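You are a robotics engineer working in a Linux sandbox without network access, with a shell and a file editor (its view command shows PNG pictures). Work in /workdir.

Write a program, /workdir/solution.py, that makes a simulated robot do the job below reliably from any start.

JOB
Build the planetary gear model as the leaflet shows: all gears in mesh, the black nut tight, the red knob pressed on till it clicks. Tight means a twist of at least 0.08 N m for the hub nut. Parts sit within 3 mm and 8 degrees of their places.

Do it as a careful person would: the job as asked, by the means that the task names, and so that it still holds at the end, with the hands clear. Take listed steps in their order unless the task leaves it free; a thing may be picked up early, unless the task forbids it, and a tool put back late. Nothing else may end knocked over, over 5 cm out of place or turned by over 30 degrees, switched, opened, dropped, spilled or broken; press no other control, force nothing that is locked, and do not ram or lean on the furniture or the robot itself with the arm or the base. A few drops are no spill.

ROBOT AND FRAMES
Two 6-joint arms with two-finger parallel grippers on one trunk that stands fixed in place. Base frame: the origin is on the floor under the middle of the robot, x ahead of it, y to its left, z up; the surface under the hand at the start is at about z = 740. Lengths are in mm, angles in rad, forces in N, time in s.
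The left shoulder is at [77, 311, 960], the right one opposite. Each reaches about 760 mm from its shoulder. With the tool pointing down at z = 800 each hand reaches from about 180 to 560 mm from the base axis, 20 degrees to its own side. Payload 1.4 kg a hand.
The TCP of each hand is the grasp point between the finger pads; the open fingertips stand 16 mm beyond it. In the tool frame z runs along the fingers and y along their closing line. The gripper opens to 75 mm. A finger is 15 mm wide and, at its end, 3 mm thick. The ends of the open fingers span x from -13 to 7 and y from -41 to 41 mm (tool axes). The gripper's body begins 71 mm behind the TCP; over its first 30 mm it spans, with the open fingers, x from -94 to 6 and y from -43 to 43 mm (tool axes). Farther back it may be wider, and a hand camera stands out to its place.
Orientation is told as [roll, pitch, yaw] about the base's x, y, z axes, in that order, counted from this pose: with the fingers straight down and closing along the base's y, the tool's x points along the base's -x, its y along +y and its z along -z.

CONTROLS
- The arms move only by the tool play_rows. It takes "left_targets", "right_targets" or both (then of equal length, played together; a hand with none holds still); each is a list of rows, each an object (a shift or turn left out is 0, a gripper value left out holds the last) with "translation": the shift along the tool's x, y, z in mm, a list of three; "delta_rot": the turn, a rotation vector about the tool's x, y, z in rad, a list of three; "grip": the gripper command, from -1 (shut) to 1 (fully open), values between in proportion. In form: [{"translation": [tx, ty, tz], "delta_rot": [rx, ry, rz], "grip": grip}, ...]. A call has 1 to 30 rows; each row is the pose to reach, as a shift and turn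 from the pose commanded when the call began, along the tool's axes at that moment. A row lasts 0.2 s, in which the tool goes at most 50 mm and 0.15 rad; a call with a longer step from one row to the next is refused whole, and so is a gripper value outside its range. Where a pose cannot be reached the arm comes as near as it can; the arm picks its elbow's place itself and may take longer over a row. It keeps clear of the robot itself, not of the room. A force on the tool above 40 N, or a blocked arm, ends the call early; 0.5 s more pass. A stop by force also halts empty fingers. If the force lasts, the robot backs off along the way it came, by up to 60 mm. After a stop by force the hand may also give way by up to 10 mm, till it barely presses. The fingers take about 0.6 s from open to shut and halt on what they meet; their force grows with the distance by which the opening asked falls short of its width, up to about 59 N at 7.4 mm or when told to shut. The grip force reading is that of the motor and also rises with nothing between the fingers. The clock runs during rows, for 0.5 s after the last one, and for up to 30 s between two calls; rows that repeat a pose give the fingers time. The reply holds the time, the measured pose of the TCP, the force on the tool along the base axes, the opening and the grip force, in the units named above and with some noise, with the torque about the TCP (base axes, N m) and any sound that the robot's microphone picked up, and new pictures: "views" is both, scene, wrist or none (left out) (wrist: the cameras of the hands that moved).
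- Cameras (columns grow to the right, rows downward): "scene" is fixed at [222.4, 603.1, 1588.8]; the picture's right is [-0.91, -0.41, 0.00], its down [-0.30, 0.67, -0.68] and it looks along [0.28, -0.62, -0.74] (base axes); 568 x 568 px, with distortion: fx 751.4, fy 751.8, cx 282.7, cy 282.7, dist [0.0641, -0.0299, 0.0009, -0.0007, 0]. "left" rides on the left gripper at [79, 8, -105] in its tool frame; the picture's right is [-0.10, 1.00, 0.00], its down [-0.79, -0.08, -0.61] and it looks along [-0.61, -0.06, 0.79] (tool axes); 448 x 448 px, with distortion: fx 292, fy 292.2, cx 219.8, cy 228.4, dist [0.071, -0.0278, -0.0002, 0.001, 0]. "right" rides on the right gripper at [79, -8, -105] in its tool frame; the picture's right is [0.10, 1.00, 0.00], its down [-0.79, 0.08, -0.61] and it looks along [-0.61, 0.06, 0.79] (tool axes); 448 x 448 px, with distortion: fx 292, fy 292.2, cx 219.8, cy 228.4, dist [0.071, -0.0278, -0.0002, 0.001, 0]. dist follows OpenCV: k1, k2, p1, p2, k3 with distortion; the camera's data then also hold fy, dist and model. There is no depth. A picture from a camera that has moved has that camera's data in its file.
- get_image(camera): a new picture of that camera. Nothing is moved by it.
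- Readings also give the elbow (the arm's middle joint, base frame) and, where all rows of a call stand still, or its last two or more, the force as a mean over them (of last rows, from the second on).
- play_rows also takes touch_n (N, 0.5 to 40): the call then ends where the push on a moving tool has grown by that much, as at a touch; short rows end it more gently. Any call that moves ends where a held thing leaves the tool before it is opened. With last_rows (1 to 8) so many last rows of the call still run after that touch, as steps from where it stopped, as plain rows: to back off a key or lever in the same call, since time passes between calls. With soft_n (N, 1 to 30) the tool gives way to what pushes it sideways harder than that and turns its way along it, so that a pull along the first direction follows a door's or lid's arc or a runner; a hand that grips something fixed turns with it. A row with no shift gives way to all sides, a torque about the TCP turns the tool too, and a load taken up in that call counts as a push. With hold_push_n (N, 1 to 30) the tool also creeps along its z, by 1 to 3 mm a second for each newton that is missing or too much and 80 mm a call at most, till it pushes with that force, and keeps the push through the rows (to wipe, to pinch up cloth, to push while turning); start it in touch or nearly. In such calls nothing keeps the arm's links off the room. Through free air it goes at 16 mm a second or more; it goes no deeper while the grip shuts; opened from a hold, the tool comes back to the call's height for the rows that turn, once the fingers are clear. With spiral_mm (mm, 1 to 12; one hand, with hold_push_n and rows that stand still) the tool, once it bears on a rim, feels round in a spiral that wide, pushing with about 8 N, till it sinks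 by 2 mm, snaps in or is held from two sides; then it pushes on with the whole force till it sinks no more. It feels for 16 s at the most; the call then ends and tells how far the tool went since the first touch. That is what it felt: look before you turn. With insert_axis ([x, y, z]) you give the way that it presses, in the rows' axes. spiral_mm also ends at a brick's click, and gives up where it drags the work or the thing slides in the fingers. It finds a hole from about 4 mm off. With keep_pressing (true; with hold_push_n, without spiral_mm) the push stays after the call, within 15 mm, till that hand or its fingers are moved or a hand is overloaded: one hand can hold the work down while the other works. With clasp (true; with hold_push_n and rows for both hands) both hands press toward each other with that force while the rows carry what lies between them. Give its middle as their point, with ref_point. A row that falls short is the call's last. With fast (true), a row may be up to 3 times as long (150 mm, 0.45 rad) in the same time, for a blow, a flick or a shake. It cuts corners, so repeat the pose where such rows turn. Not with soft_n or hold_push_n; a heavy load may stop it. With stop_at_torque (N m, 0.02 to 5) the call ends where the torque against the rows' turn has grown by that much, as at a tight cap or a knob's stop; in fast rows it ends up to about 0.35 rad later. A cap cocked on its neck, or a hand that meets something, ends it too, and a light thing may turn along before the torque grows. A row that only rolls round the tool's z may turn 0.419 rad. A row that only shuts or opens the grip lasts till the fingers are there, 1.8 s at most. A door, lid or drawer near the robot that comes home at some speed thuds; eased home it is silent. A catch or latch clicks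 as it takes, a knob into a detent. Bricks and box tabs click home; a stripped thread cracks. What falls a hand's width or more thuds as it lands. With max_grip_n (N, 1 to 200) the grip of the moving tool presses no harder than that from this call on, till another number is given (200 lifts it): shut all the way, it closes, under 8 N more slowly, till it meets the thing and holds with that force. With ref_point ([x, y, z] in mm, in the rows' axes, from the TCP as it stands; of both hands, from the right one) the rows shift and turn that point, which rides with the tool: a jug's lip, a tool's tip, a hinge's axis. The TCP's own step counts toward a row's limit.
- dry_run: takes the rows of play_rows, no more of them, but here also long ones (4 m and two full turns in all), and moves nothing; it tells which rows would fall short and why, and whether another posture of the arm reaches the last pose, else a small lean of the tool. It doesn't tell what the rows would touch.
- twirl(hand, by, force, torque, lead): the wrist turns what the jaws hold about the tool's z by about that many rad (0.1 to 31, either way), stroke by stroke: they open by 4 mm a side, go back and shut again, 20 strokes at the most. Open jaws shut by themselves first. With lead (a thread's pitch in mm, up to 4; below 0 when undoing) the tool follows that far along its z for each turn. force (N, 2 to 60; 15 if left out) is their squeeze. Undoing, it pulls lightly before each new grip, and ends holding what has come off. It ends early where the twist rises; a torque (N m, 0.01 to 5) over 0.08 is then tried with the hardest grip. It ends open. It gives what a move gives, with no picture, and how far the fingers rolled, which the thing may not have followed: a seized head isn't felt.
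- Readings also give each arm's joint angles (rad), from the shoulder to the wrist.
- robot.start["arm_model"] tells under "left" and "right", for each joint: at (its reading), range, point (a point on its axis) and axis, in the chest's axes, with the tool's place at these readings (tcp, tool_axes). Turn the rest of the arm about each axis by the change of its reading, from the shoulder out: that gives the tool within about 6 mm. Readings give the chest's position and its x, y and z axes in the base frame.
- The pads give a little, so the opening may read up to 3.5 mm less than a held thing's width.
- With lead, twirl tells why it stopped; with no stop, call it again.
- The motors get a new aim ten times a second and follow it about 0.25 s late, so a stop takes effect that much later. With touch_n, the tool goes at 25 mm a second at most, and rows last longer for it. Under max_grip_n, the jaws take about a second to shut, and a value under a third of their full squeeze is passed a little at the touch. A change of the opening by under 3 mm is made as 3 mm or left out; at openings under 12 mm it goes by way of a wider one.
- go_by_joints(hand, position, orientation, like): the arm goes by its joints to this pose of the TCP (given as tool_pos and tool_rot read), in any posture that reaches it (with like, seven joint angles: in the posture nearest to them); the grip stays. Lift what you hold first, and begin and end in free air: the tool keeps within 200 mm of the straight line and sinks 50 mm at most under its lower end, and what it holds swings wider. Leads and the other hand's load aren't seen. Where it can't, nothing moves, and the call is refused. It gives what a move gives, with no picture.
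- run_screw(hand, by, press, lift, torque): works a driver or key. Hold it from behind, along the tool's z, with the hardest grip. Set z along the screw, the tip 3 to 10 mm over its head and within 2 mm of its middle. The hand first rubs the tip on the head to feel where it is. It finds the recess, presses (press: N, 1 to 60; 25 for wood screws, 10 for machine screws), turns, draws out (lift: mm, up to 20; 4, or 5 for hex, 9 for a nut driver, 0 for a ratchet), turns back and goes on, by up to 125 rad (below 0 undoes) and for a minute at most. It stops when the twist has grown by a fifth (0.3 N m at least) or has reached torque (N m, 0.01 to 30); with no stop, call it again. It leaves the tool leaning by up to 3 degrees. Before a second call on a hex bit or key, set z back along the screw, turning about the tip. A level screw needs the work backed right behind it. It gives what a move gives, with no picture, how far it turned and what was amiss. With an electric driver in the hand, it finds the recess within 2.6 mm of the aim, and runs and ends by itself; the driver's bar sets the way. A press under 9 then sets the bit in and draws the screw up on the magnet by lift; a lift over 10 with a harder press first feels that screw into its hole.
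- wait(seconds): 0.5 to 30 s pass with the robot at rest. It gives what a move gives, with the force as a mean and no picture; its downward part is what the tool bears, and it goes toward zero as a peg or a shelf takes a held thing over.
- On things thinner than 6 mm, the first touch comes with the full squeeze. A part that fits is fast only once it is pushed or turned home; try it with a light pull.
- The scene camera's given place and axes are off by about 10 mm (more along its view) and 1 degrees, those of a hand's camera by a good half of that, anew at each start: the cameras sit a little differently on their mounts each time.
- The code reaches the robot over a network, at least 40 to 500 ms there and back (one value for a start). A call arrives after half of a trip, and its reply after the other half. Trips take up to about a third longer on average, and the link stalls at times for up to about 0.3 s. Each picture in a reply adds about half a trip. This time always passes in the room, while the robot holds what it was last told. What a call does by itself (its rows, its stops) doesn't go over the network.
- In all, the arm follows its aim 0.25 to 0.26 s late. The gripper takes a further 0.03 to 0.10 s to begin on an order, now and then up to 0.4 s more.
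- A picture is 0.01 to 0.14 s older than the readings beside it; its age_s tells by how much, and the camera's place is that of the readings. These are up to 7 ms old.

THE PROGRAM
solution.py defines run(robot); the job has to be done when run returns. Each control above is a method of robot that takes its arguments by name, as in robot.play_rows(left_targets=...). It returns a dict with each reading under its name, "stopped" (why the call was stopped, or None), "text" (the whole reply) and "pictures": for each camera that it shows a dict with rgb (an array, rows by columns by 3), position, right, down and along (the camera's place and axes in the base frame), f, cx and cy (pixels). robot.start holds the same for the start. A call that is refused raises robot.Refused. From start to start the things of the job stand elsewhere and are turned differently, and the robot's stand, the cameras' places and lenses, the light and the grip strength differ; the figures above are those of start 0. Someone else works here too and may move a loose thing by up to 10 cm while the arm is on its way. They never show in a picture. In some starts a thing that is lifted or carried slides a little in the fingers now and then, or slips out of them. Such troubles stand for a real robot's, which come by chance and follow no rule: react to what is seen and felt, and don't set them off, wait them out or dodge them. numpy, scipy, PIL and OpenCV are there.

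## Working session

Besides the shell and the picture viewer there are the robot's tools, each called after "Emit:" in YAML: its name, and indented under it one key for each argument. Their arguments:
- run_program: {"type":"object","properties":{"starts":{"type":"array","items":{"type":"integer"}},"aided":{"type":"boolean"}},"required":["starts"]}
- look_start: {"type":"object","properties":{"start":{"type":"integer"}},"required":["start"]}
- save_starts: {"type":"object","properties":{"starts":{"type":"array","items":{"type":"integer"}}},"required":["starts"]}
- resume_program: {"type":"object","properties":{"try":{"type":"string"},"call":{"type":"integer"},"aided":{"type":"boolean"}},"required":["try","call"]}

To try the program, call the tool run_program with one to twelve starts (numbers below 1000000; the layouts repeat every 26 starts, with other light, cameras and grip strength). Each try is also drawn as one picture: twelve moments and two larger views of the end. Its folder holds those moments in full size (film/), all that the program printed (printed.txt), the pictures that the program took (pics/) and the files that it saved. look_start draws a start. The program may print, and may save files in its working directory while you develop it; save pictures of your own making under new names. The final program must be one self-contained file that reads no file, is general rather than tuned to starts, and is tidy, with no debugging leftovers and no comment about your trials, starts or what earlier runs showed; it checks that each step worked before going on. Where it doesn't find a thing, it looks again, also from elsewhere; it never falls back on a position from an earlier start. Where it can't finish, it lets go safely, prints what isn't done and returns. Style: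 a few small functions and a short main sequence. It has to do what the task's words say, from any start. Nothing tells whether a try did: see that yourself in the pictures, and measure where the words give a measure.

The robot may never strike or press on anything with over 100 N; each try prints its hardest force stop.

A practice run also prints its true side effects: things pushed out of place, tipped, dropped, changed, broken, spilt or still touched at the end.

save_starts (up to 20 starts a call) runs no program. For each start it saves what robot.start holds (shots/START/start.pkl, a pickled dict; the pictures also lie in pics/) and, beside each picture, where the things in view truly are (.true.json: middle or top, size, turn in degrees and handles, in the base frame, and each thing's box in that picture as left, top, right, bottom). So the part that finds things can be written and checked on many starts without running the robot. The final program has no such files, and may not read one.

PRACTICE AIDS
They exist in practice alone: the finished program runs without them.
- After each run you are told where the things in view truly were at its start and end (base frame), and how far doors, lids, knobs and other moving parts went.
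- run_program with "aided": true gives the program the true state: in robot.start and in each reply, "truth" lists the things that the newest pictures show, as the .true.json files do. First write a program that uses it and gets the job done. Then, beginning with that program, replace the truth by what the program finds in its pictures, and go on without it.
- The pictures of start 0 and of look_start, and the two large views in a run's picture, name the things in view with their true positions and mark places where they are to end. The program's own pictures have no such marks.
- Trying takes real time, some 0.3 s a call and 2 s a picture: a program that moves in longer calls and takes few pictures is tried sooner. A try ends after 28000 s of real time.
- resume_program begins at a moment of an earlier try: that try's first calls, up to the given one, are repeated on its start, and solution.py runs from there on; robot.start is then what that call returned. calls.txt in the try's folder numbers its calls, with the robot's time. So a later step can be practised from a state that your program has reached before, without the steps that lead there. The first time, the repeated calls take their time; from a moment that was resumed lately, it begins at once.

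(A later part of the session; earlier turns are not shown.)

Emit:
run_program:
  starts: [0]
  aided: true

```text
start 0: the program ran to its end; ended at 12 s after 9 calls; force stops 0; side effects: none; picture: runs/004_start0/film.png
truly, at the start (base frame, mm): gear base middle [521.0, -78.0, 772.0], turned 89.0 degrees; ball bearing middle [460.0, 162.0, 755.0], turned -90.0 degrees; planet gear middle [659.0, -18.0, 748.0], turned -6.0 degrees; ball bearing middle [460.0, 110.0, 755.0], turned -90.0 degrees; planet gear middle [393.0, 223.0, 748.0], turned -34.0 degrees; ball bearing middle [460.0, 58.0, 755.0], turned -90.0 degrees; planet gear middle [543.0, 252.0, 748.0], turned 46.0 degrees; sun gear middle [646.0, 237.0, 758.0], turned 27.0 degrees; ring gear middle [529.0, -305.0, 747.0], turned -88.0 degrees; three-armed keeper middle [571.0, 97.0, 744.0], turned 71.0 degrees; crank arm middle [283.0, -109.0, 750.0], turned 23.0 degrees; hub nut middle [353.0, -162.0, 747.0], turned 11.0 degrees; crank knob middle [333.0, -370.0, 749.0], turned -165.0 degrees
truly, at the end (base frame, mm): gear base middle [521.0, -78.0, 772.0], turned 89.0 degrees; ball bearing middle [460.0, 162.0, 755.0], turned -90.0 degrees; planet gear middle [659.0, -18.0, 748.0], turned -6.0 degrees; ball bearing middle [460.0, 110.0, 755.0], turned -90.0 degrees; planet gear middle [393.0, 223.0, 748.0], turned -34.0 degrees; ball bearing middle [460.0, 58.0, 755.0], turned -90.0 degrees; planet gear middle [543.0, 252.0, 748.0], turned 46.0 degrees; sun gear middle [646.0, 237.0, 758.0], turned 27.0 degrees; ring gear middle [529.0, -305.0, 747.0], turned -88.0 degrees; three-armed keeper middle [571.0, 97.0, 744.0], turned 71.0 degrees; crank arm middle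 [283.0, -109.0, 750.0], turned 23.0 degrees; hub nut middle [353.0, -162.0, 747.0], turned 11.0 degrees; crank knob middle [333.0, -370.0, 749.0], turned -165.0 degrees; leaflet middle [829.0, -90.0, 873.0], turned -90.0 degrees
_gripper_force: 0.0
right_joint angles: [0.518, 0.23, 0.0, 1.656, 1.253, 1.557, 0.503]
right_elbow: [130.1, -260.0, 1216.8]
chest position: [-0.0, 0.0, 960.2]
chest axes: [[1.0, 0.0, 0.0], [0.0, 1.0, 0.0], [0.0, 0.0, 1.0]]
['Refused', 'start']
go right [ 500. -100.  980.] [ 0.  -0.7  0. ] -> [488.7, -96.2, 978.7] [0.014, -0.669, -0.002] [-6.8, -3.4, -2.4] None 2.0
time: 2.0
left_tool_pos: [266.0, 456.2, 957.2]
left_tool_rot: [-0.009, 0.014, 0.012]
left_ft_force: [0.3, 0.5, 0.3]
left_torque: [-0.04, -0.01, -0.02]
left_opening: 75.0
left_gripper_force: 0.1
left_joint angles: [-0.56, 0.106, 0.0, 1.806, 1.244, 1.571, -0.548]
left_elbow: [101.0, 326.1, 1222.2]
right_tool_pos: [488.7, -96.2, 978.7]
right_tool_rot: [0.014, -0.669, -0.002]
right_ft_force: [-6.8, -3.4, -2.4]
right_torque: [0.09, 0.1, -0.02]
right_opening: 75.0
right_gripper_force: 0.1
right_joint angles: [0.51, 0.382, 0.0, 1.461, 0.691, 1.868, 0.414]
right_elbow: [163.1, -241.9, 1205.0]
right joints allow a turn about the tool's z of: [1.571, -2.443]
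chest position: [-0.0, 0.0, 960.2]
chest axes: [[1.0, 0.0, 0.0], [0.0, 1.0, 0.0], [0.0, 0.0, 1.0]]
dict_keys(['stopped', 'text', 'time', 'left_tool_pos', 'left_tool_rot', 'left_ft_force', 'left_torque', 'left_opening', 'left_gripper_force', 'left_joint angles', 'left_elbow', 'right_tool_pos', 'right_tool_rot', 'right_ft_force', 'right_torque', 'right_opening', 'right_gripper_force', 'right_joint angles', 'right_elbow', "right joints allow a turn about the tool's z of", 'chest position', 'chest axes', 'truth', 'pictures'])
go right [ 620. -100.  960.] [ 0.  -0.7  0. ] -> [618.7, -98.3, 969.1] [0.01, -0.724, -0.023] [-12.5, -5.5, -4.3] None 3.6
go right [ 640. -160.  940.] [ 0.  -0.8  0. ] -> [637.1, -166.0, 923.7] [-0.014, -0.757, -0.017] [10.6, 2.3, 2.1] None 4.8
go right [640. -40. 940.] [ 0.  -0.8  0. ] -> [638.5, -37.6, 947.4] [0.023, -0.815, 0.01] [-6.8, -3.5, 0.0] None 6.2
go right [ 640. -160.  880.] [ 0.  -0.8  0. ] -> [634.9, -160.9, 861.3] [-0.016, -0.756, -0.011] [9.6, 3.5, -0.7] None 7.8
go right [640. -40. 880.] [ 0.  -0.8  0. ] -> [638.8, -36.3, 888.2] [0.019, -0.81, 0.014] [-12.2, -6.7, -1.3] None 9.3
go right [ 500. -100.  950.] [0. 0. 0.] -> [597.7, -57.8, 914.4] [-0.002, -0.58, 0.012] [-3.8, -0.9, 0.9] None 10.5
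go right [521. -78. 850.] [0. 0. 0.] -> [593.6, -58.6, 910.8] [-0.008, -0.559, 0.016] [-3.1, -0.6, 2.0] None 11.4
go right [521. -78. 830.] [0. 0. 0.] -> [593.2, -59.8, 897.7] [-0.018, -0.537, 0.02] [-2.9, -0.5, 1.0] None 12.2
```

```bash
cd /workdir; ls -R runs/004_start0 | head -70; cat runs/004_start0/calls.txt | cut -c1-400
```

```text
runs/004_start0:
calls.txt
film
film.png
pics
printed.txt
solution.py

runs/004_start0/film:
00_0s.png
01_0s.png
02_6s.png
03_6s.png
04_6s.png
05_6s.png
06_9s.png
07_9s.png
08_9s.png
09_9s.png
10_12s.png
11_12s.png

runs/004_start0/pics:
000_left.json
000_left.png
000_right.json
000_right.png
000_scene.json
000_scene.png
001_right.json
001_right.png
002_right.json
002_right.png
003_right.json
003_right.png
004_right.json
004_right.png
006_right.json
006_right.png
007_right.json
007_right.png
007_scene.json
007_scene.png
008_right.json
008_right.png
009_right.json
009_right.png
010_right.json
010_right.png
1 2.0 s play_rows
2 3.6 s play_rows
3 4.8 s play_rows
4 6.2 s play_rows
5 7.8 s play_rows
6 9.3 s play_rows
7 10.5 s play_rows
8 11.4 s play_rows
9 12.2 s play_rows
```

View /workdir/runs/004_start0/film.png

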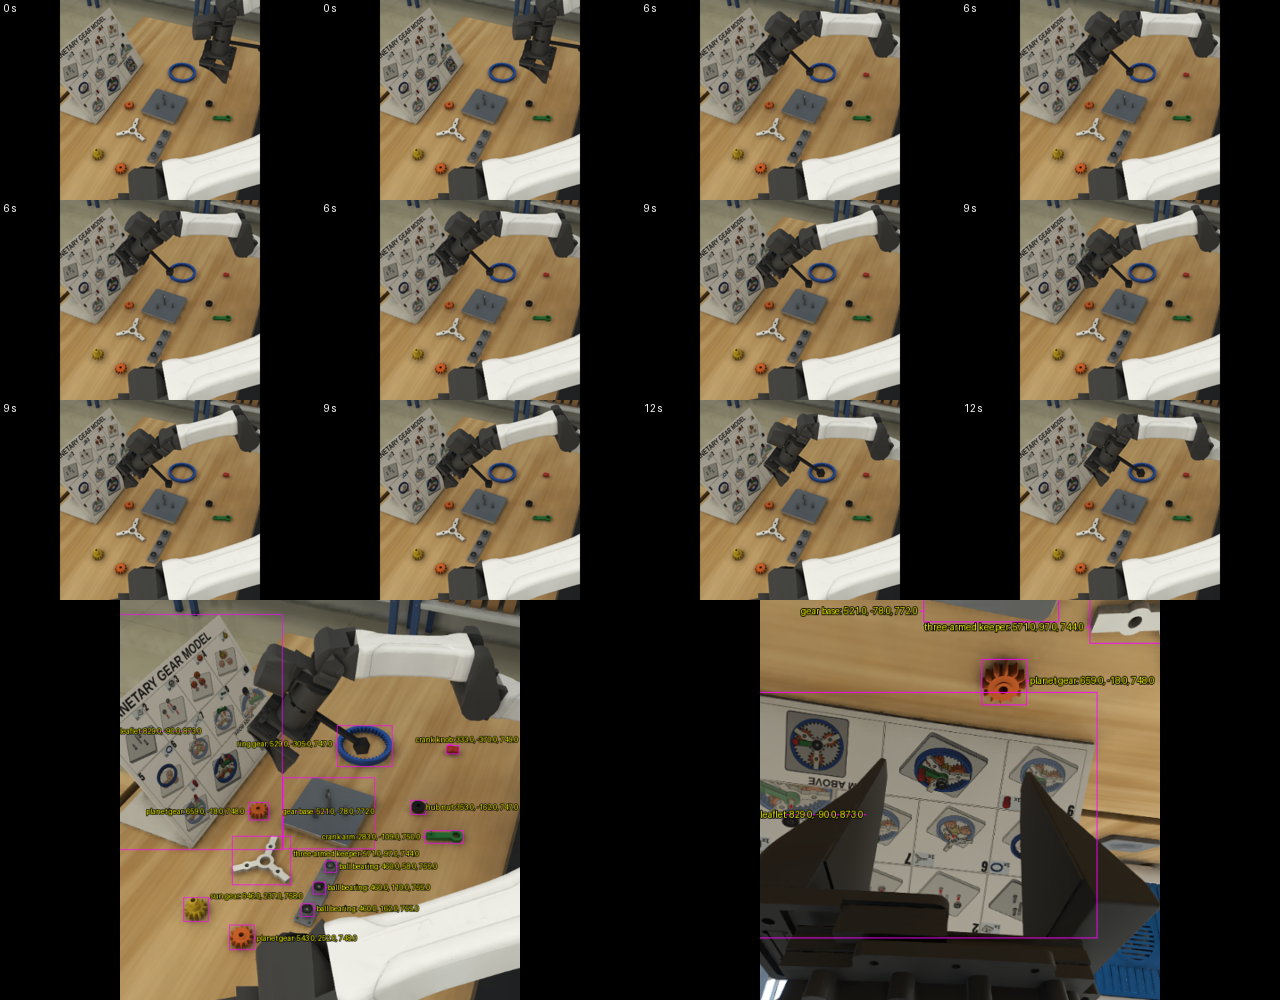

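```bash
cd /workdir; python3 -c "
from PIL import Image
import numpy as np
ims=[np.array(Image.open(f'runs/004_start0/pics/{n:03d}_right.png').convert('RGB').rotate(180).resize((896,896),Image.LANCZOS)) for n in (3,4,6,7)]
Image.fromarray(np.vstack([np.hstack(ims[:2]),np.hstack(ims[2:])])).save('view/a.png')
"
```

```text
(no output)
```

View /workdir/view/a.png

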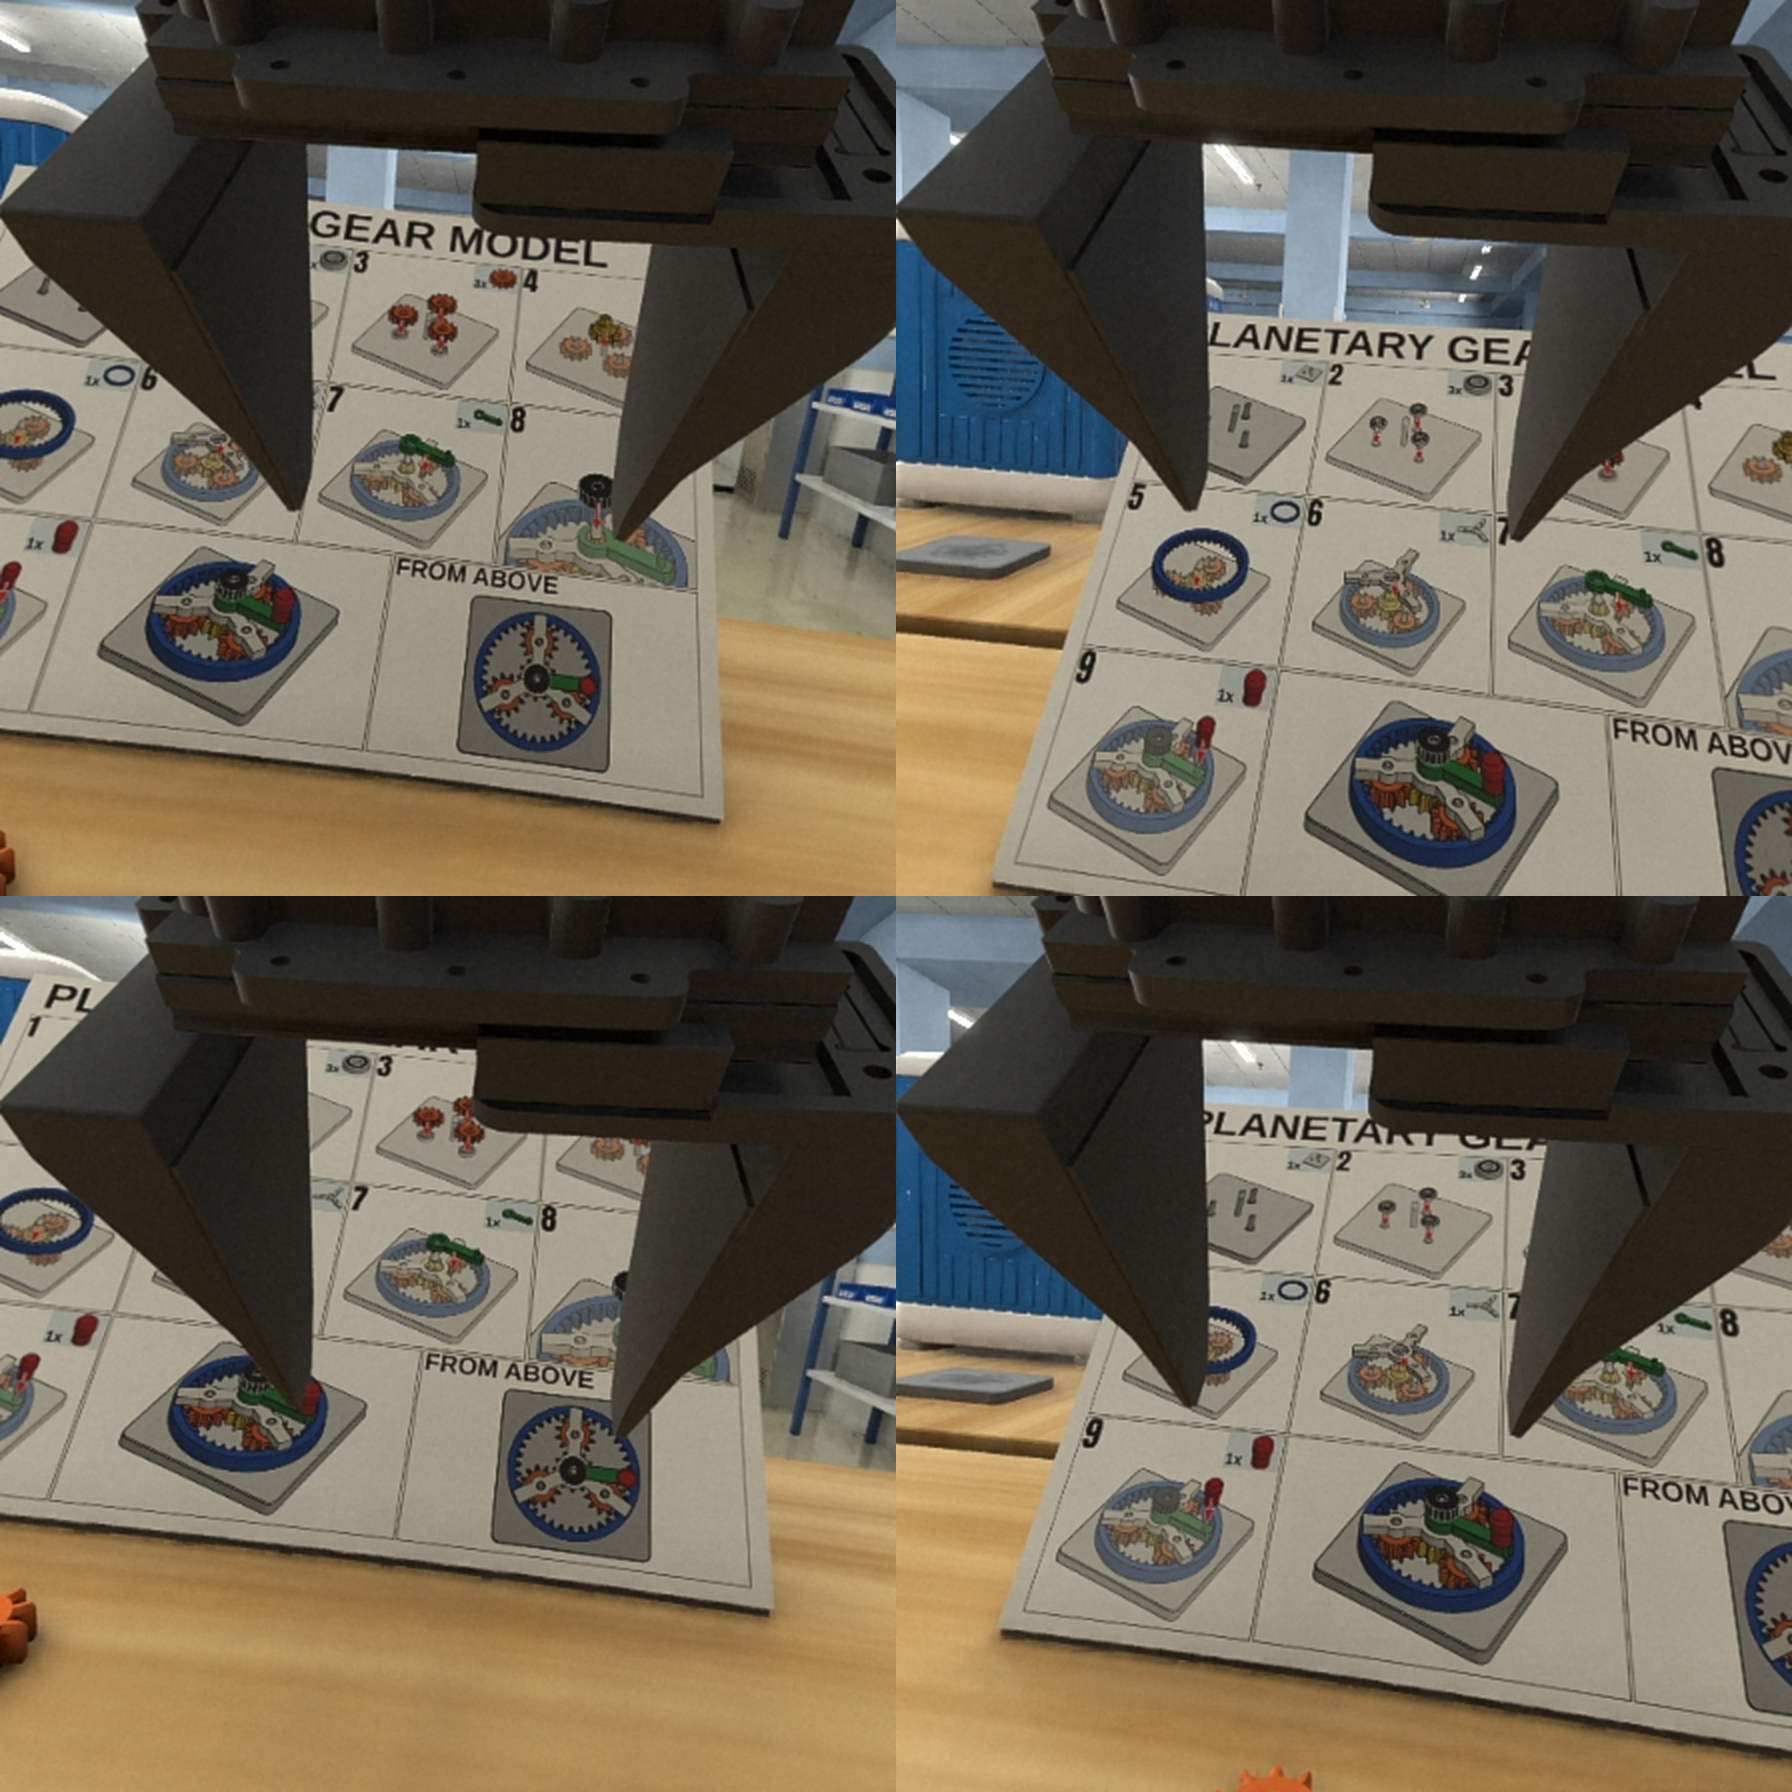

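```bash
cd /workdir; mkdir -p dev; cat > dev/kin.py <<'EOF'
import numpy as np
from scipy.spatial.transform import Rotation as Rot
R0=np.diag([-1.,1,-1])
def rmat(rpy): return Rot.from_euler('xyz',rpy).as_matrix()@R0
def rod(a,t):
    K=np.array([[0,-a[2],a[1]],[a[2],0,-a[0]],[-a[1],a[0],0]])
    return np.eye(3)+np.sin(t)*K+(1-np.cos(t))*K@K
J=[0,1,3,4,5,6]
class Kin:
    def __init__(s,start,side):
        m=start['arm_model'][side]; c=np.array([0,0,960.])
        s.at=np.array(m['at'])[J]; s.rng=np.array(m['range'])[J]
        s.pt=np.array(m['point'])[J]+c; s.ax=np.array(m['axis'])[J]; s.ax/=np.linalg.norm(s.ax,axis=1)[:,None]
        s.tcp=np.array(m['tcp'])+c; s.R=Rot.from_matrix(np.array(m['tool_axes']).T).as_matrix()
    def fk(s,q,jac=False):
        R=np.eye(3); t=np.zeros(3); P=[];A=[]
        for i in range(6):
            P.append(R@s.pt[i]+t); A.append(R@s.ax[i])
            r=rod(s.ax[i],q[i]-s.at[i]); t=t+R@(s.pt[i]-r@s.pt[i]); R=R@r
        p=R@s.tcp+t
        if not jac: return p,R@s.R
        P=np.array(P);A=np.array(A)
        return p,R@s.R,np.vstack([np.cross(A,p-P).T,A.T]),P
    def ik(s,p,R,q=None,n=60):
        q=np.array(s.at if q is None else q,float)
        W=np.array([1,1,1,200,200,200.])
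        for _ in range(n):
            pp,RR,Jc,_P=s.fk(q,True)
            e=np.r_[p-pp,Rot.from_matrix(R@RR.T).as_rotvec()]*W
            if np.linalg.norm(e)<1e-3: break
            A=Jc*W[:,None]
            dq=np.linalg.solve(A.T@A+np.eye(6)*(1+np.linalg.norm(e)*20),A.T@e)
            q=np.clip(q+dq,s.rng[:,0],s.rng[:,1]); q[2]=max(q[2],0.25)
        return q,np.linalg.norm(e)
EOF
cat > dev/t1.py <<'EOF'
from kin import *
import pickle
st=pickle.load(open('../shots/0/start.pkl','rb'))
k=Kin(st,'right')
p,R=k.fk(np.array([0.51, 0.382, 1.461, 0.691, 1.868, 0.414])); print(p,Rot.from_matrix(R@R0.T).as_euler('xyz'))
p,R,Jc,P=k.fk(np.array([0,0,np.pi/2,np.pi/2,np.pi/2,0]),True); print(np.round(p,2),np.round(R,4),np.round(P,2),np.round(Jc[3:].T,4),sep='\n')
for s in (1,5,9):
  for side in ('left','right'):
    k2=Kin(pickle.load(open(f'../shots/{s}/start.pkl','rb')),side)
    p,R,Jc,P=k2.fk(np.array([0,0,np.pi/2,np.pi/2,np.pi/2,0]),True); print(np.round(p,2),np.round(R,4).ravel(),np.round(P,1).ravel())
print(k.ik(np.array([500,-100,950.]),rmat([0,0,0])))
# max reach for azimuth of tool and tilt
for yaw in (0,30,60,75,90,105,120,135,150):
    row=[]
    for th in (-60,-45,-30,-15,0,15,30,45,55):
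        R=rod([0,0,1],np.radians(yaw))@rod([0,1,0],-np.radians(th))@R0
        best=0;q=None
        for r in range(300,760,10):
            q,e=k.ik(np.array([60+r,-300,760.]),R,q)
            if e<0.5: best=r
        row.append(best)
    print(yaw,row)
EOF
cd dev; python3 t1.py
```

```text
[488.75177342 -96.56668924 978.37033989] [ 0.0121792  -0.66799358 -0.00201174]
[ 281.01 -299.97 1043.68]
[[-1.e+00 -0.e+00  1.e-04]
 [-0.e+00  1.e+00 -0.e+00]
 [-1.e-04 -0.e+00 -1.e+00]]
[[  60.   -300.    919.1 ]
 [  80.02 -300.02  960.  ]
 [  79.99 -299.96 1223.97]
 [ 324.97 -299.99 1284.05]
 [ 364.44 -300.01 1209.98]
 [ 324.94 -300.03 1174.75]]
[[ 0.e+00  0.e+00  1.e+00]
 [-1.e-04  1.e+00  0.e+00]
 [-1.e-04  1.e+00  0.e+00]
 [-1.e-04  1.e+00 -0.e+00]
 [-1.e+00 -1.e-04 -1.e-04]
 [ 1.e-04  0.e+00 -1.e+00]]
[ 280.94  299.99 1043.75] [-1.e+00 -0.e+00  0.e+00 -0.e+00  1.e+00 -1.e-04 -0.e+00 -1.e-04 -1.e+00] [  60.   300.   919.1   79.9  300.   960.    80.   300.  1224.   325.
  300.  1284.   364.5  300.  1210.   325.   300.  1174.7]
[ 281.03 -300.   1043.73] [-1.e+00  0.e+00  2.e-04  0.e+00  1.e+00 -0.e+00 -2.e-04 -0.e+00 -1.e+00] [  60.  -300.   919.1   80.  -299.9  960.    80.  -299.9 1224.   325.
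 -300.  1284.1  364.5 -300.  1210.   325.  -300.  1174.8]
[ 281.01  299.98 1043.75] [-1.e+00 -1.e-04  1.e-04 -1.e-04  1.e+00  0.e+00 -1.e-04  0.e+00 -1.e+00] [  60.   300.   919.1   80.   299.9  960.    80.   300.  1223.9  325.
  300.  1284.   364.5  300.  1210.   325.   300.1 1174.7]
[ 280.99 -299.96 1043.69] [-1.e+00  1.e-04  0.e+00  1.e-04  1.e+00  1.e-04 -0.e+00  1.e-04 -1.e+00] [  60.  -300.   919.1   80.  -300.   960.    80.  -300.  1224.   325.
 -299.9 1284.   364.4 -300.1 1210.   325.  -300.  1174.7]
[ 281.01  299.92 1043.65] [-1.e+00  1.e-04 -1.e-04  1.e-04  1.e+00 -1.e-04  1.e-04 -1.e-04 -1.e+00] [  60.   300.   919.1   80.   300.   960.    80.   300.  1224.   324.9
  300.  1284.   364.5  300.  1210.   325.   300.  1174.7]
[ 280.96 -299.97 1043.73] [-1.e+00  1.e-04  1.e-04  1.e-04  1.e+00  1.e-04 -1.e-04  1.e-04 -1.e+00] [  60.  -300.   919.1   80.  -300.   960.    80.  -299.9 1224.   324.9
 -300.  1284.   364.5 -300.  1210.   324.9 -300.  1174.7]
(array([0.39044054, 1.09971059, 0.27092863, 1.53589   , 1.56816522,
       0.39772169]), np.float64(50.324151503110315))
0 [0, 0, 350, 420, 490, 550, 610, 670, 700]
30 [0, 300, 370, 440, 490, 550, 600, 650, 680]
60 [0, 370, 430, 470, 510, 540, 570, 600, 610]
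75 [360, 430, 470, 490, 520, 530, 550, 550, 560]
90 [450, 490, 510, 520, 530, 530, 520, 510, 490]
105 [540, 550, 550, 550, 540, 520, 500, 0, 0]
120 [610, 610, 600, 580, 550, 0, 0, 0, 0]
135 [320, 330, 310, 0, 0, 0, 0, 0, 0]
150 [0, 0, 0, 0, 0, 0, 0, 0, 0]
```

```bash
cd /workdir; cat > dev/base.py <<'EOF'
import pickle, time
class Arm:
    def __init__(s,robot,side):
        s.r=robot; s.side=side; s.last=robot.start; s.k=Kin(robot.start,side)
        s.p=np.array(robot.start[side+'_tool_pos']); s.R=rmat(robot.start[side+'_tool_rot']); s.grip=1.0
        s.log=[]
    def go(s,p,R,grip=None,views='none',hold=1,step=40,quiet=False,**kw):
        p=np.array(p,float)
        d=s.R.T@(p-s.p); rv=Rot.from_matrix(s.R.T@R).as_rotvec()
        n=max(1,int(np.ceil(max(np.linalg.norm(d)/step,np.linalg.norm(rv)/0.14))))
        if grip is not None: s.grip=grip
        rows=[dict(translation=list(d*k/n),delta_rot=list(rv*k/n),grip=s.grip) for k in list(range(1,n+1))+[n]*hold]
        o=s.r.play_rows(**{s.side+'_targets':rows},views=views,**kw)
        s.p=p; s.R=R; s.last=o
        s.log.append((p,R,{k:v for k,v in o.items() if k not in('pictures','truth')}))
        if not quiet: print('go',s.side,np.round(p,1),np.round(Rot.from_matrix(R@R0.T).as_euler('xyz'),3),'->',o[s.side+'_tool_pos'],o[s.side+'_tool_rot'],o[s.side+'_ft_force'],o['stopped'],o['time'])
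        return o
    def goq(s,q,**kw):
        p,R=s.k.fk(q); return s.go(p,R,**kw)
EOF
cat > dev/exp1.py <<'EOF'
def run(robot):
    r=Arm(robot,'right')
    R=rod([0,0,1],0.3)@rod([0,1,0],-0.3)@R0
    q0,e=r.k.ik(np.array([500,-170,860.]),R)
    r.goq(q0)
    print(robot.dry_run(right_targets=[dict(translation=[0,0,10])]))
    print(robot.dry_run(right_targets=[dict(translation=[-400,0,10])]))
    out=[]
    t0=time.time()
    for j in range(6):
        a=0.06 if j<3 else 0.12
        for f in [0.2,0.4,0.6,0.8,1,0.8,0.6,0.4,0.2,0,-0.2,-0.4,-0.6,-0.8,-1,-0.95,-0.9,-0.85,-0.8,-0.7,-0.6,-0.5,-0.4,-0.35,-0.3,-0.25,-0.2,-0.15,-0.1,-0.05,0]:
            q=q0.copy(); q[j]+=a*f
            o=r.goq(q,hold=3,quiet=True)
            out.append((j,q,r.log[-1][2]))
    print(time.time()-t0)
    pickle.dump(out,open('exp1.pkl','wb'))
    o=r.go([700,-100,950],rmat([0,0,0])); print(o['text'])
EOF
cat dev/kin.py dev/base.py dev/exp1.py > solution.py
```

```text
(no output)
```

Emit:
run_program:
  starts: [0]

```text
start 0: the program ran to its end; ended at 260 s after 190 calls; force stops 0; side effects: none; picture: runs/005_start0/film.png
truly, at the start (base frame, mm): gear base middle [521.0, -78.0, 772.0], turned 89.0 degrees; ball bearing middle [460.0, 162.0, 755.0], turned -90.0 degrees; planet gear middle [659.0, -18.0, 748.0], turned -6.0 degrees; ball bearing middle [460.0, 110.0, 755.0], turned -90.0 degrees; planet gear middle [393.0, 223.0, 748.0], turned -34.0 degrees; ball bearing middle [460.0, 58.0, 755.0], turned -90.0 degrees; planet gear middle [543.0, 252.0, 748.0], turned 46.0 degrees; sun gear middle [646.0, 237.0, 758.0], turned 27.0 degrees; ring gear middle [529.0, -305.0, 747.0], turned -88.0 degrees; three-armed keeper middle [571.0,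 97.0, 744.0], turned 71.0 degrees; crank arm middle [283.0, -109.0, 750.0], turned 23.0 degrees; hub nut middle [353.0, -162.0, 747.0], turned 11.0 degrees; crank knob middle [333.0, -370.0, 749.0], turned -165.0 degrees
truly, at the end (base frame, mm): gear base middle [482.0, -120.0, 772.0], turned 95.0 degrees; ball bearing middle [460.0, 162.0, 755.0], turned -90.0 degrees; planet gear middle [659.0, -18.0, 748.0], turned -6.0 degrees; ball bearing middle [460.0, 110.0, 755.0], turned -90.0 degrees; planet gear middle [393.0, 223.0, 748.0], turned -34.0 degrees; ball bearing middle [460.0, 58.0, 755.0], turned -90.0 degrees; planet gear middle [543.0, 252.0, 748.0], turned 46.0 degrees; sun gear middle [646.0, 237.0, 758.0], turned 27.0 degrees; ring gear middle [529.0, -305.0, 747.0], turned -88.0 degrees; three-armed keeper middle [571.0, 97.0, 744.0], turned 71.0 degrees; crank arm middle [283.0, -109.0, 750.0], turned 23.0 degrees; hub nut middle [353.0, -162.0, 747.0], turned 11.0 degrees; crank knob middle [333.0, -370.0, 749.0], turned -165.0 degrees; leaflet middle [829.0, -90.0, 873.0], turned -90.0 degrees
go right [ 500. -170.  860.] [-0.  -0.3  0.3] -> [491.6, -168.2, 862.2] [0.003, -0.281, 0.283] [-6.4, -1.4, -0.2] None 2.0
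{'stopped': None, 'text': 'every row is in reach', 'every row is in reach': '', 'pictures': {}}
{'stopped': None, 'text': "right hand would fall short: row 1 (row 1: the arm can't take that pose from this posture; short by 318.0 mm and 0.0 rad; no clear posture reaches the last pose from here)", 'right hand would fall short': "row 1 (row 1: the arm can't take that pose from this posture; short by 318.0 mm and 0.0 rad; no clear posture reaches the last pose from here)", 'pictures': {}}
163.5373170375824
go right [ 700. -100.  950.] [0. 0. 0.] -> [564.1, -150.4, 894.1] [0.021, -0.271, 0.227] [-7.2, -3.2, -0.8] None 259.9
time: 259.9
left_tool_pos: [265.9, 456.2, 957.2]
left_tool_rot: [-0.009, 0.014, 0.012]
left_ft_force: [-0.5, -0.4, 0.1]
left_torque: [-0.02, 0.0, -0.04]
left_opening: 75.0
left_gripper_force: 0.0
left_joint angles: [-0.56, 0.106, 0.0, 1.806, 1.244, 1.571, -0.548]
left_elbow: [101.0, 326.1, 1222.2]
right_tool_pos: [564.1, -150.4, 894.1]
right_tool_rot: [0.021, -0.271, 0.227]
right_ft_force: [-7.2, -3.2, -0.8]
right_torque: [0.1, -0.02, 0.11]
right_opening: 75.0
right_gripper_force: 0.1
right_joint angles: [0.283, 1.159, 0.0, 0.363, 1.347, 1.564, 0.052]
right_elbow: [312.0, -227.1, 1066.1]
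right hand out of reach, approached as far as the arm can: row 2 (row 2: the arm can't take that pose from this posture; short by 14.0 mm and 0.017 rad)
right joints allow a turn about the tool's z of: [1.92, -2.094]
chest position: [-0.0, 0.0, 960.2]
chest axes: [[1.0, 0.0, 0.0], [0.0, 1.0, 0.0], [0.0, 0.0, 1.0]]
```

```bash
ls /workdir/runs/*
```

```text
/workdir/runs/002_start1:
pics

/workdir/runs/004_start0:
calls.txt
film
film.png
pics
printed.txt
solution.py

/workdir/runs/005_start0:
calls.txt
exp1.pkl
film
film.png
pics
printed.txt
solution.py
```

View /workdir/runs/005_start0/film.png

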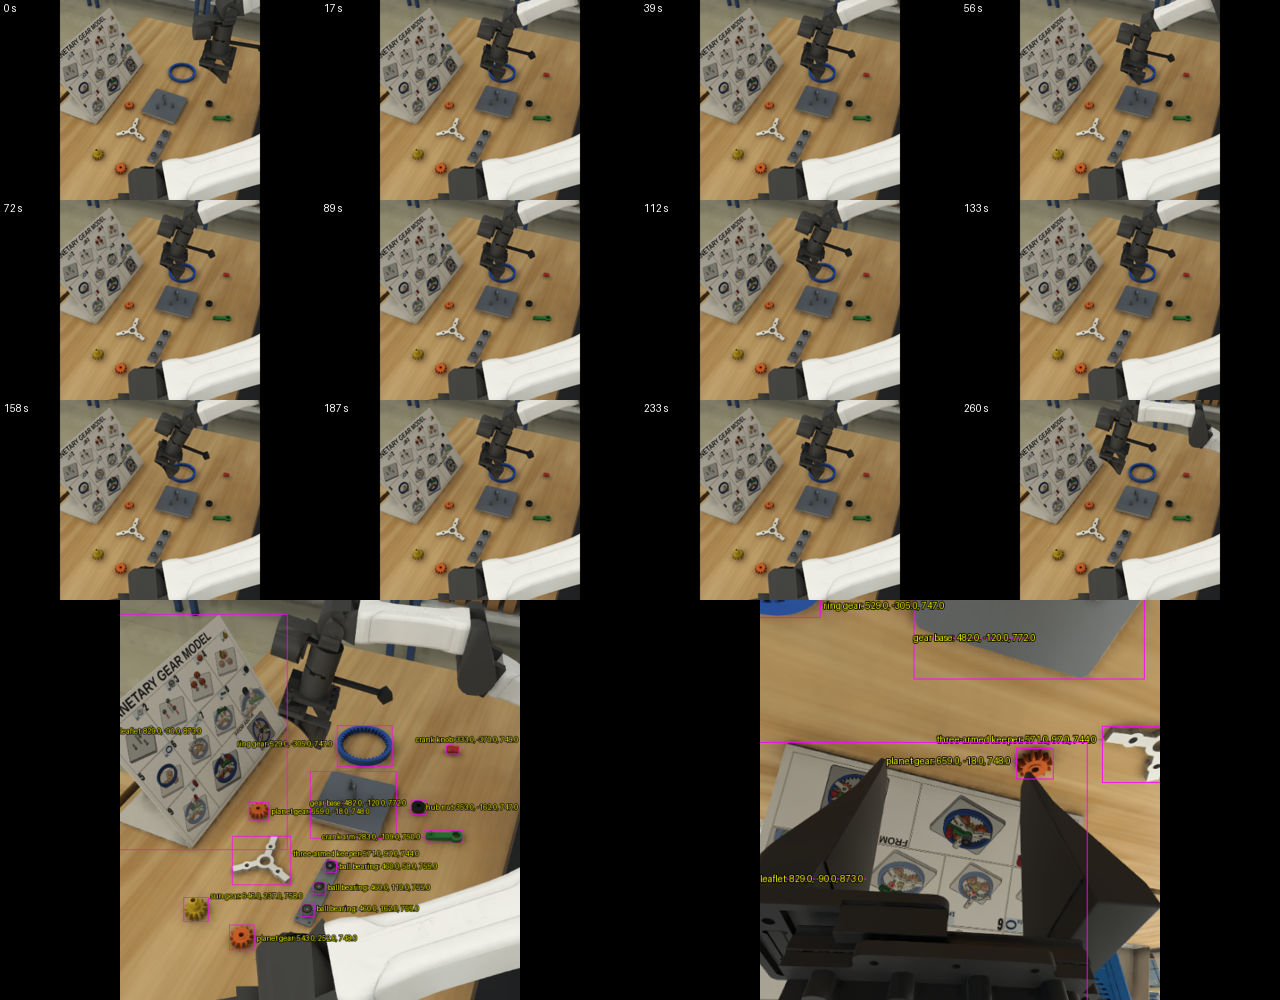

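```bash
cd /workdir/dev; python3 -c "import matplotlib" ; cat > t2.py <<'EOF'
from kin import *
import pickle
np.set_printoptions(suppress=True,linewidth=200,precision=4)
st=pickle.load(open('../shots/0/start.pkl','rb'))
k=Kin(st,'right')
out=pickle.load(open('../runs/005_start0/exp1.pkl','rb'))
q0=out[9][1]
print(q0)
for j in range(6):
  s=''
  T=[];E=[]
  for jj,q,o in out:
    if jj!=j: continue
    qm=np.array(o['right_joint angles'])[J]
    p,R,Jc,P=k.fk(qm,True); Jc[:3]/=1000
    tau=Jc.T@np.r_[o['right_ft_force'],o['right_torque']]
    s+='%.0f:%.0f '%((q-q0)[j]*1000,(qm-q0)[j]*1000)
    T.append(tau[j]);E.append((q-qm)[j])
  print(j,s); print('  fit',np.polyfit(E,T,1), np.std(np.polyval(np.polyfit(E,T,1),E)-T))
print([o['right_tool_pos'][2] for _,_,o in out if o['right_tool_pos'][2]<845])
print(out[5][2]['text'])
EOF
python3 t2.py
```

```text
[ 0.287   0.6779  1.3859  0.7779  1.5669 -0.0124]
0 12:11 24:15 36:27 48:41 60:50 48:48 36:45 24:32 12:22 0:8 -12:-4 -24:-18 -36:-29 -48:-43 -60:-51 -57:-51 -54:-51 -51:-50 -48:-48 -42:-44 -36:-44 -30:-37 -24:-30 -21:-27 -18:-23 -15:-23 -12:-20 -9:-18 -6:-15 -3:-9 0:-8 
  fit [-49.6006   0.004 ] 0.22676712869178625
1 12:-15 24:1 36:8 48:20 60:36 48:34 36:34 24:34 12:32 0:32 -12:27 -24:8 -36:6 -48:-13 -60:-30 -57:-30 -54:-29 -51:-29 -48:-29 -42:-29 -36:-29 -30:-29 -24:-29 -21:-29 -18:-29 -15:-27 -12:-27 -9:-27 -6:-27 -3:-27 0:-27 
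  fit [-18.0853   0.2923] 0.41611254992615077
2 12:9 24:15 36:26 48:43 60:54 48:54 36:54 24:49 12:35 0:12 -12:12 -24:-4 -36:-23 -48:-28 -60:-46 -57:-46 -54:-46 -51:-46 -48:-46 -42:-46 -36:-46 -30:-35 -24:-28 -21:-25 -18:-25 -15:-14 -12:-14 -9:-5 -6:-7 -3:-5 0:-5 
  fit [-102.3818    0.1368] 0.7055463461205242
3 24:7 48:30 72:55 96:79 120:96 96:96 72:84 48:68 24:39 0:14 -24:-14 -48:-34 -72:-57 -96:-76 -120:-103 -114:-106 -108:-108 -102:-106 -96:-106 -84:-99 -72:-97 -60:-87 -48:-73 -42:-66 -36:-62 -30:-41 -24:-41 -18:-24 -12:-24 -6:-24 0:-12 
  fit [-18.7741   0.3783] 0.43609707295665834
4 24:11 48:35 72:60 96:84 120:109 96:105 72:88 48:65 24:42 0:18 -24:-5 -48:-28 -72:-50 -96:-78 -120:-99 -114:-99 -108:-99 -102:-97 -96:-97 -84:-90 -72:-80 -60:-71 -48:-54 -42:-47 -36:-47 -30:-42 -24:-38 -18:-29 -12:-24 -6:-19 0:-14 
  fit [-5.0579  0.0665] 0.10173226525212638
5 24:14 48:36 72:63 96:84 120:108 96:106 72:85 48:64 24:42 0:14 -24:-9 -48:-30 -72:-58 -96:-82 -120:-105 -114:-105 -108:-103 -102:-103 -96:-101 -84:-94 -72:-87 -60:-72 -48:-65 -42:-58 -36:-51 -30:-44 -24:-39 -18:-30 -12:-25 -6:-18 0:-16 
  fit [-6.1648 -0.0329] 0.032984022276667774
[841.8, 842.1, 842.3, 842.9, 843.1, 843.4]
time: 10.4
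left_tool_pos: [265.9, 456.2, 957.2]
left_tool_rot: [-0.009, 0.014, 0.012]
left_ft_force: [0.8, 0.3, 0.0]
left_mean force: [-0.09, -0.19, -0.06]
left_torque: [-0.01, 0.01, -0.01]
left_opening: 75.0
left_gripper_force: 0.0
left_joint angles: [-0.56, 0.106, 0.0, 1.806, 1.244, 1.571, -0.548]
left_elbow: [101.0, 326.1, 1222.2]
right_tool_pos: [487.9, -151.0, 862.7]
right_tool_rot: [0.0, -0.288, 0.335]
right_ft_force: [-7.2, -3.7, -0.3]
right_mean force: [-7.14, -2.61, -0.55]
right_torque: [-0.02, 0.06, -0.06]
right_opening: 75.0
right_gripper_force: 0.1
right_joint angles: [0.335, 0.663, 0.0, 1.396, 0.792, 1.571, 0.0]
right_elbow: [232.1, -240.0, 1168.0]
right joints allow a turn about the tool's z of: [2.094, -2.094]
chest position: [-0.0, 0.0, 960.2]
chest axes: [[1.0, 0.0, 0.0], [0.0, 1.0, 0.0], [0.0, 0.0, 1.0]]Traceback (most recent call last):
  File "<string>", line 1, in <module>
    import matplotlib
ModuleNotFoundError: No module named 'matplotlib'
```

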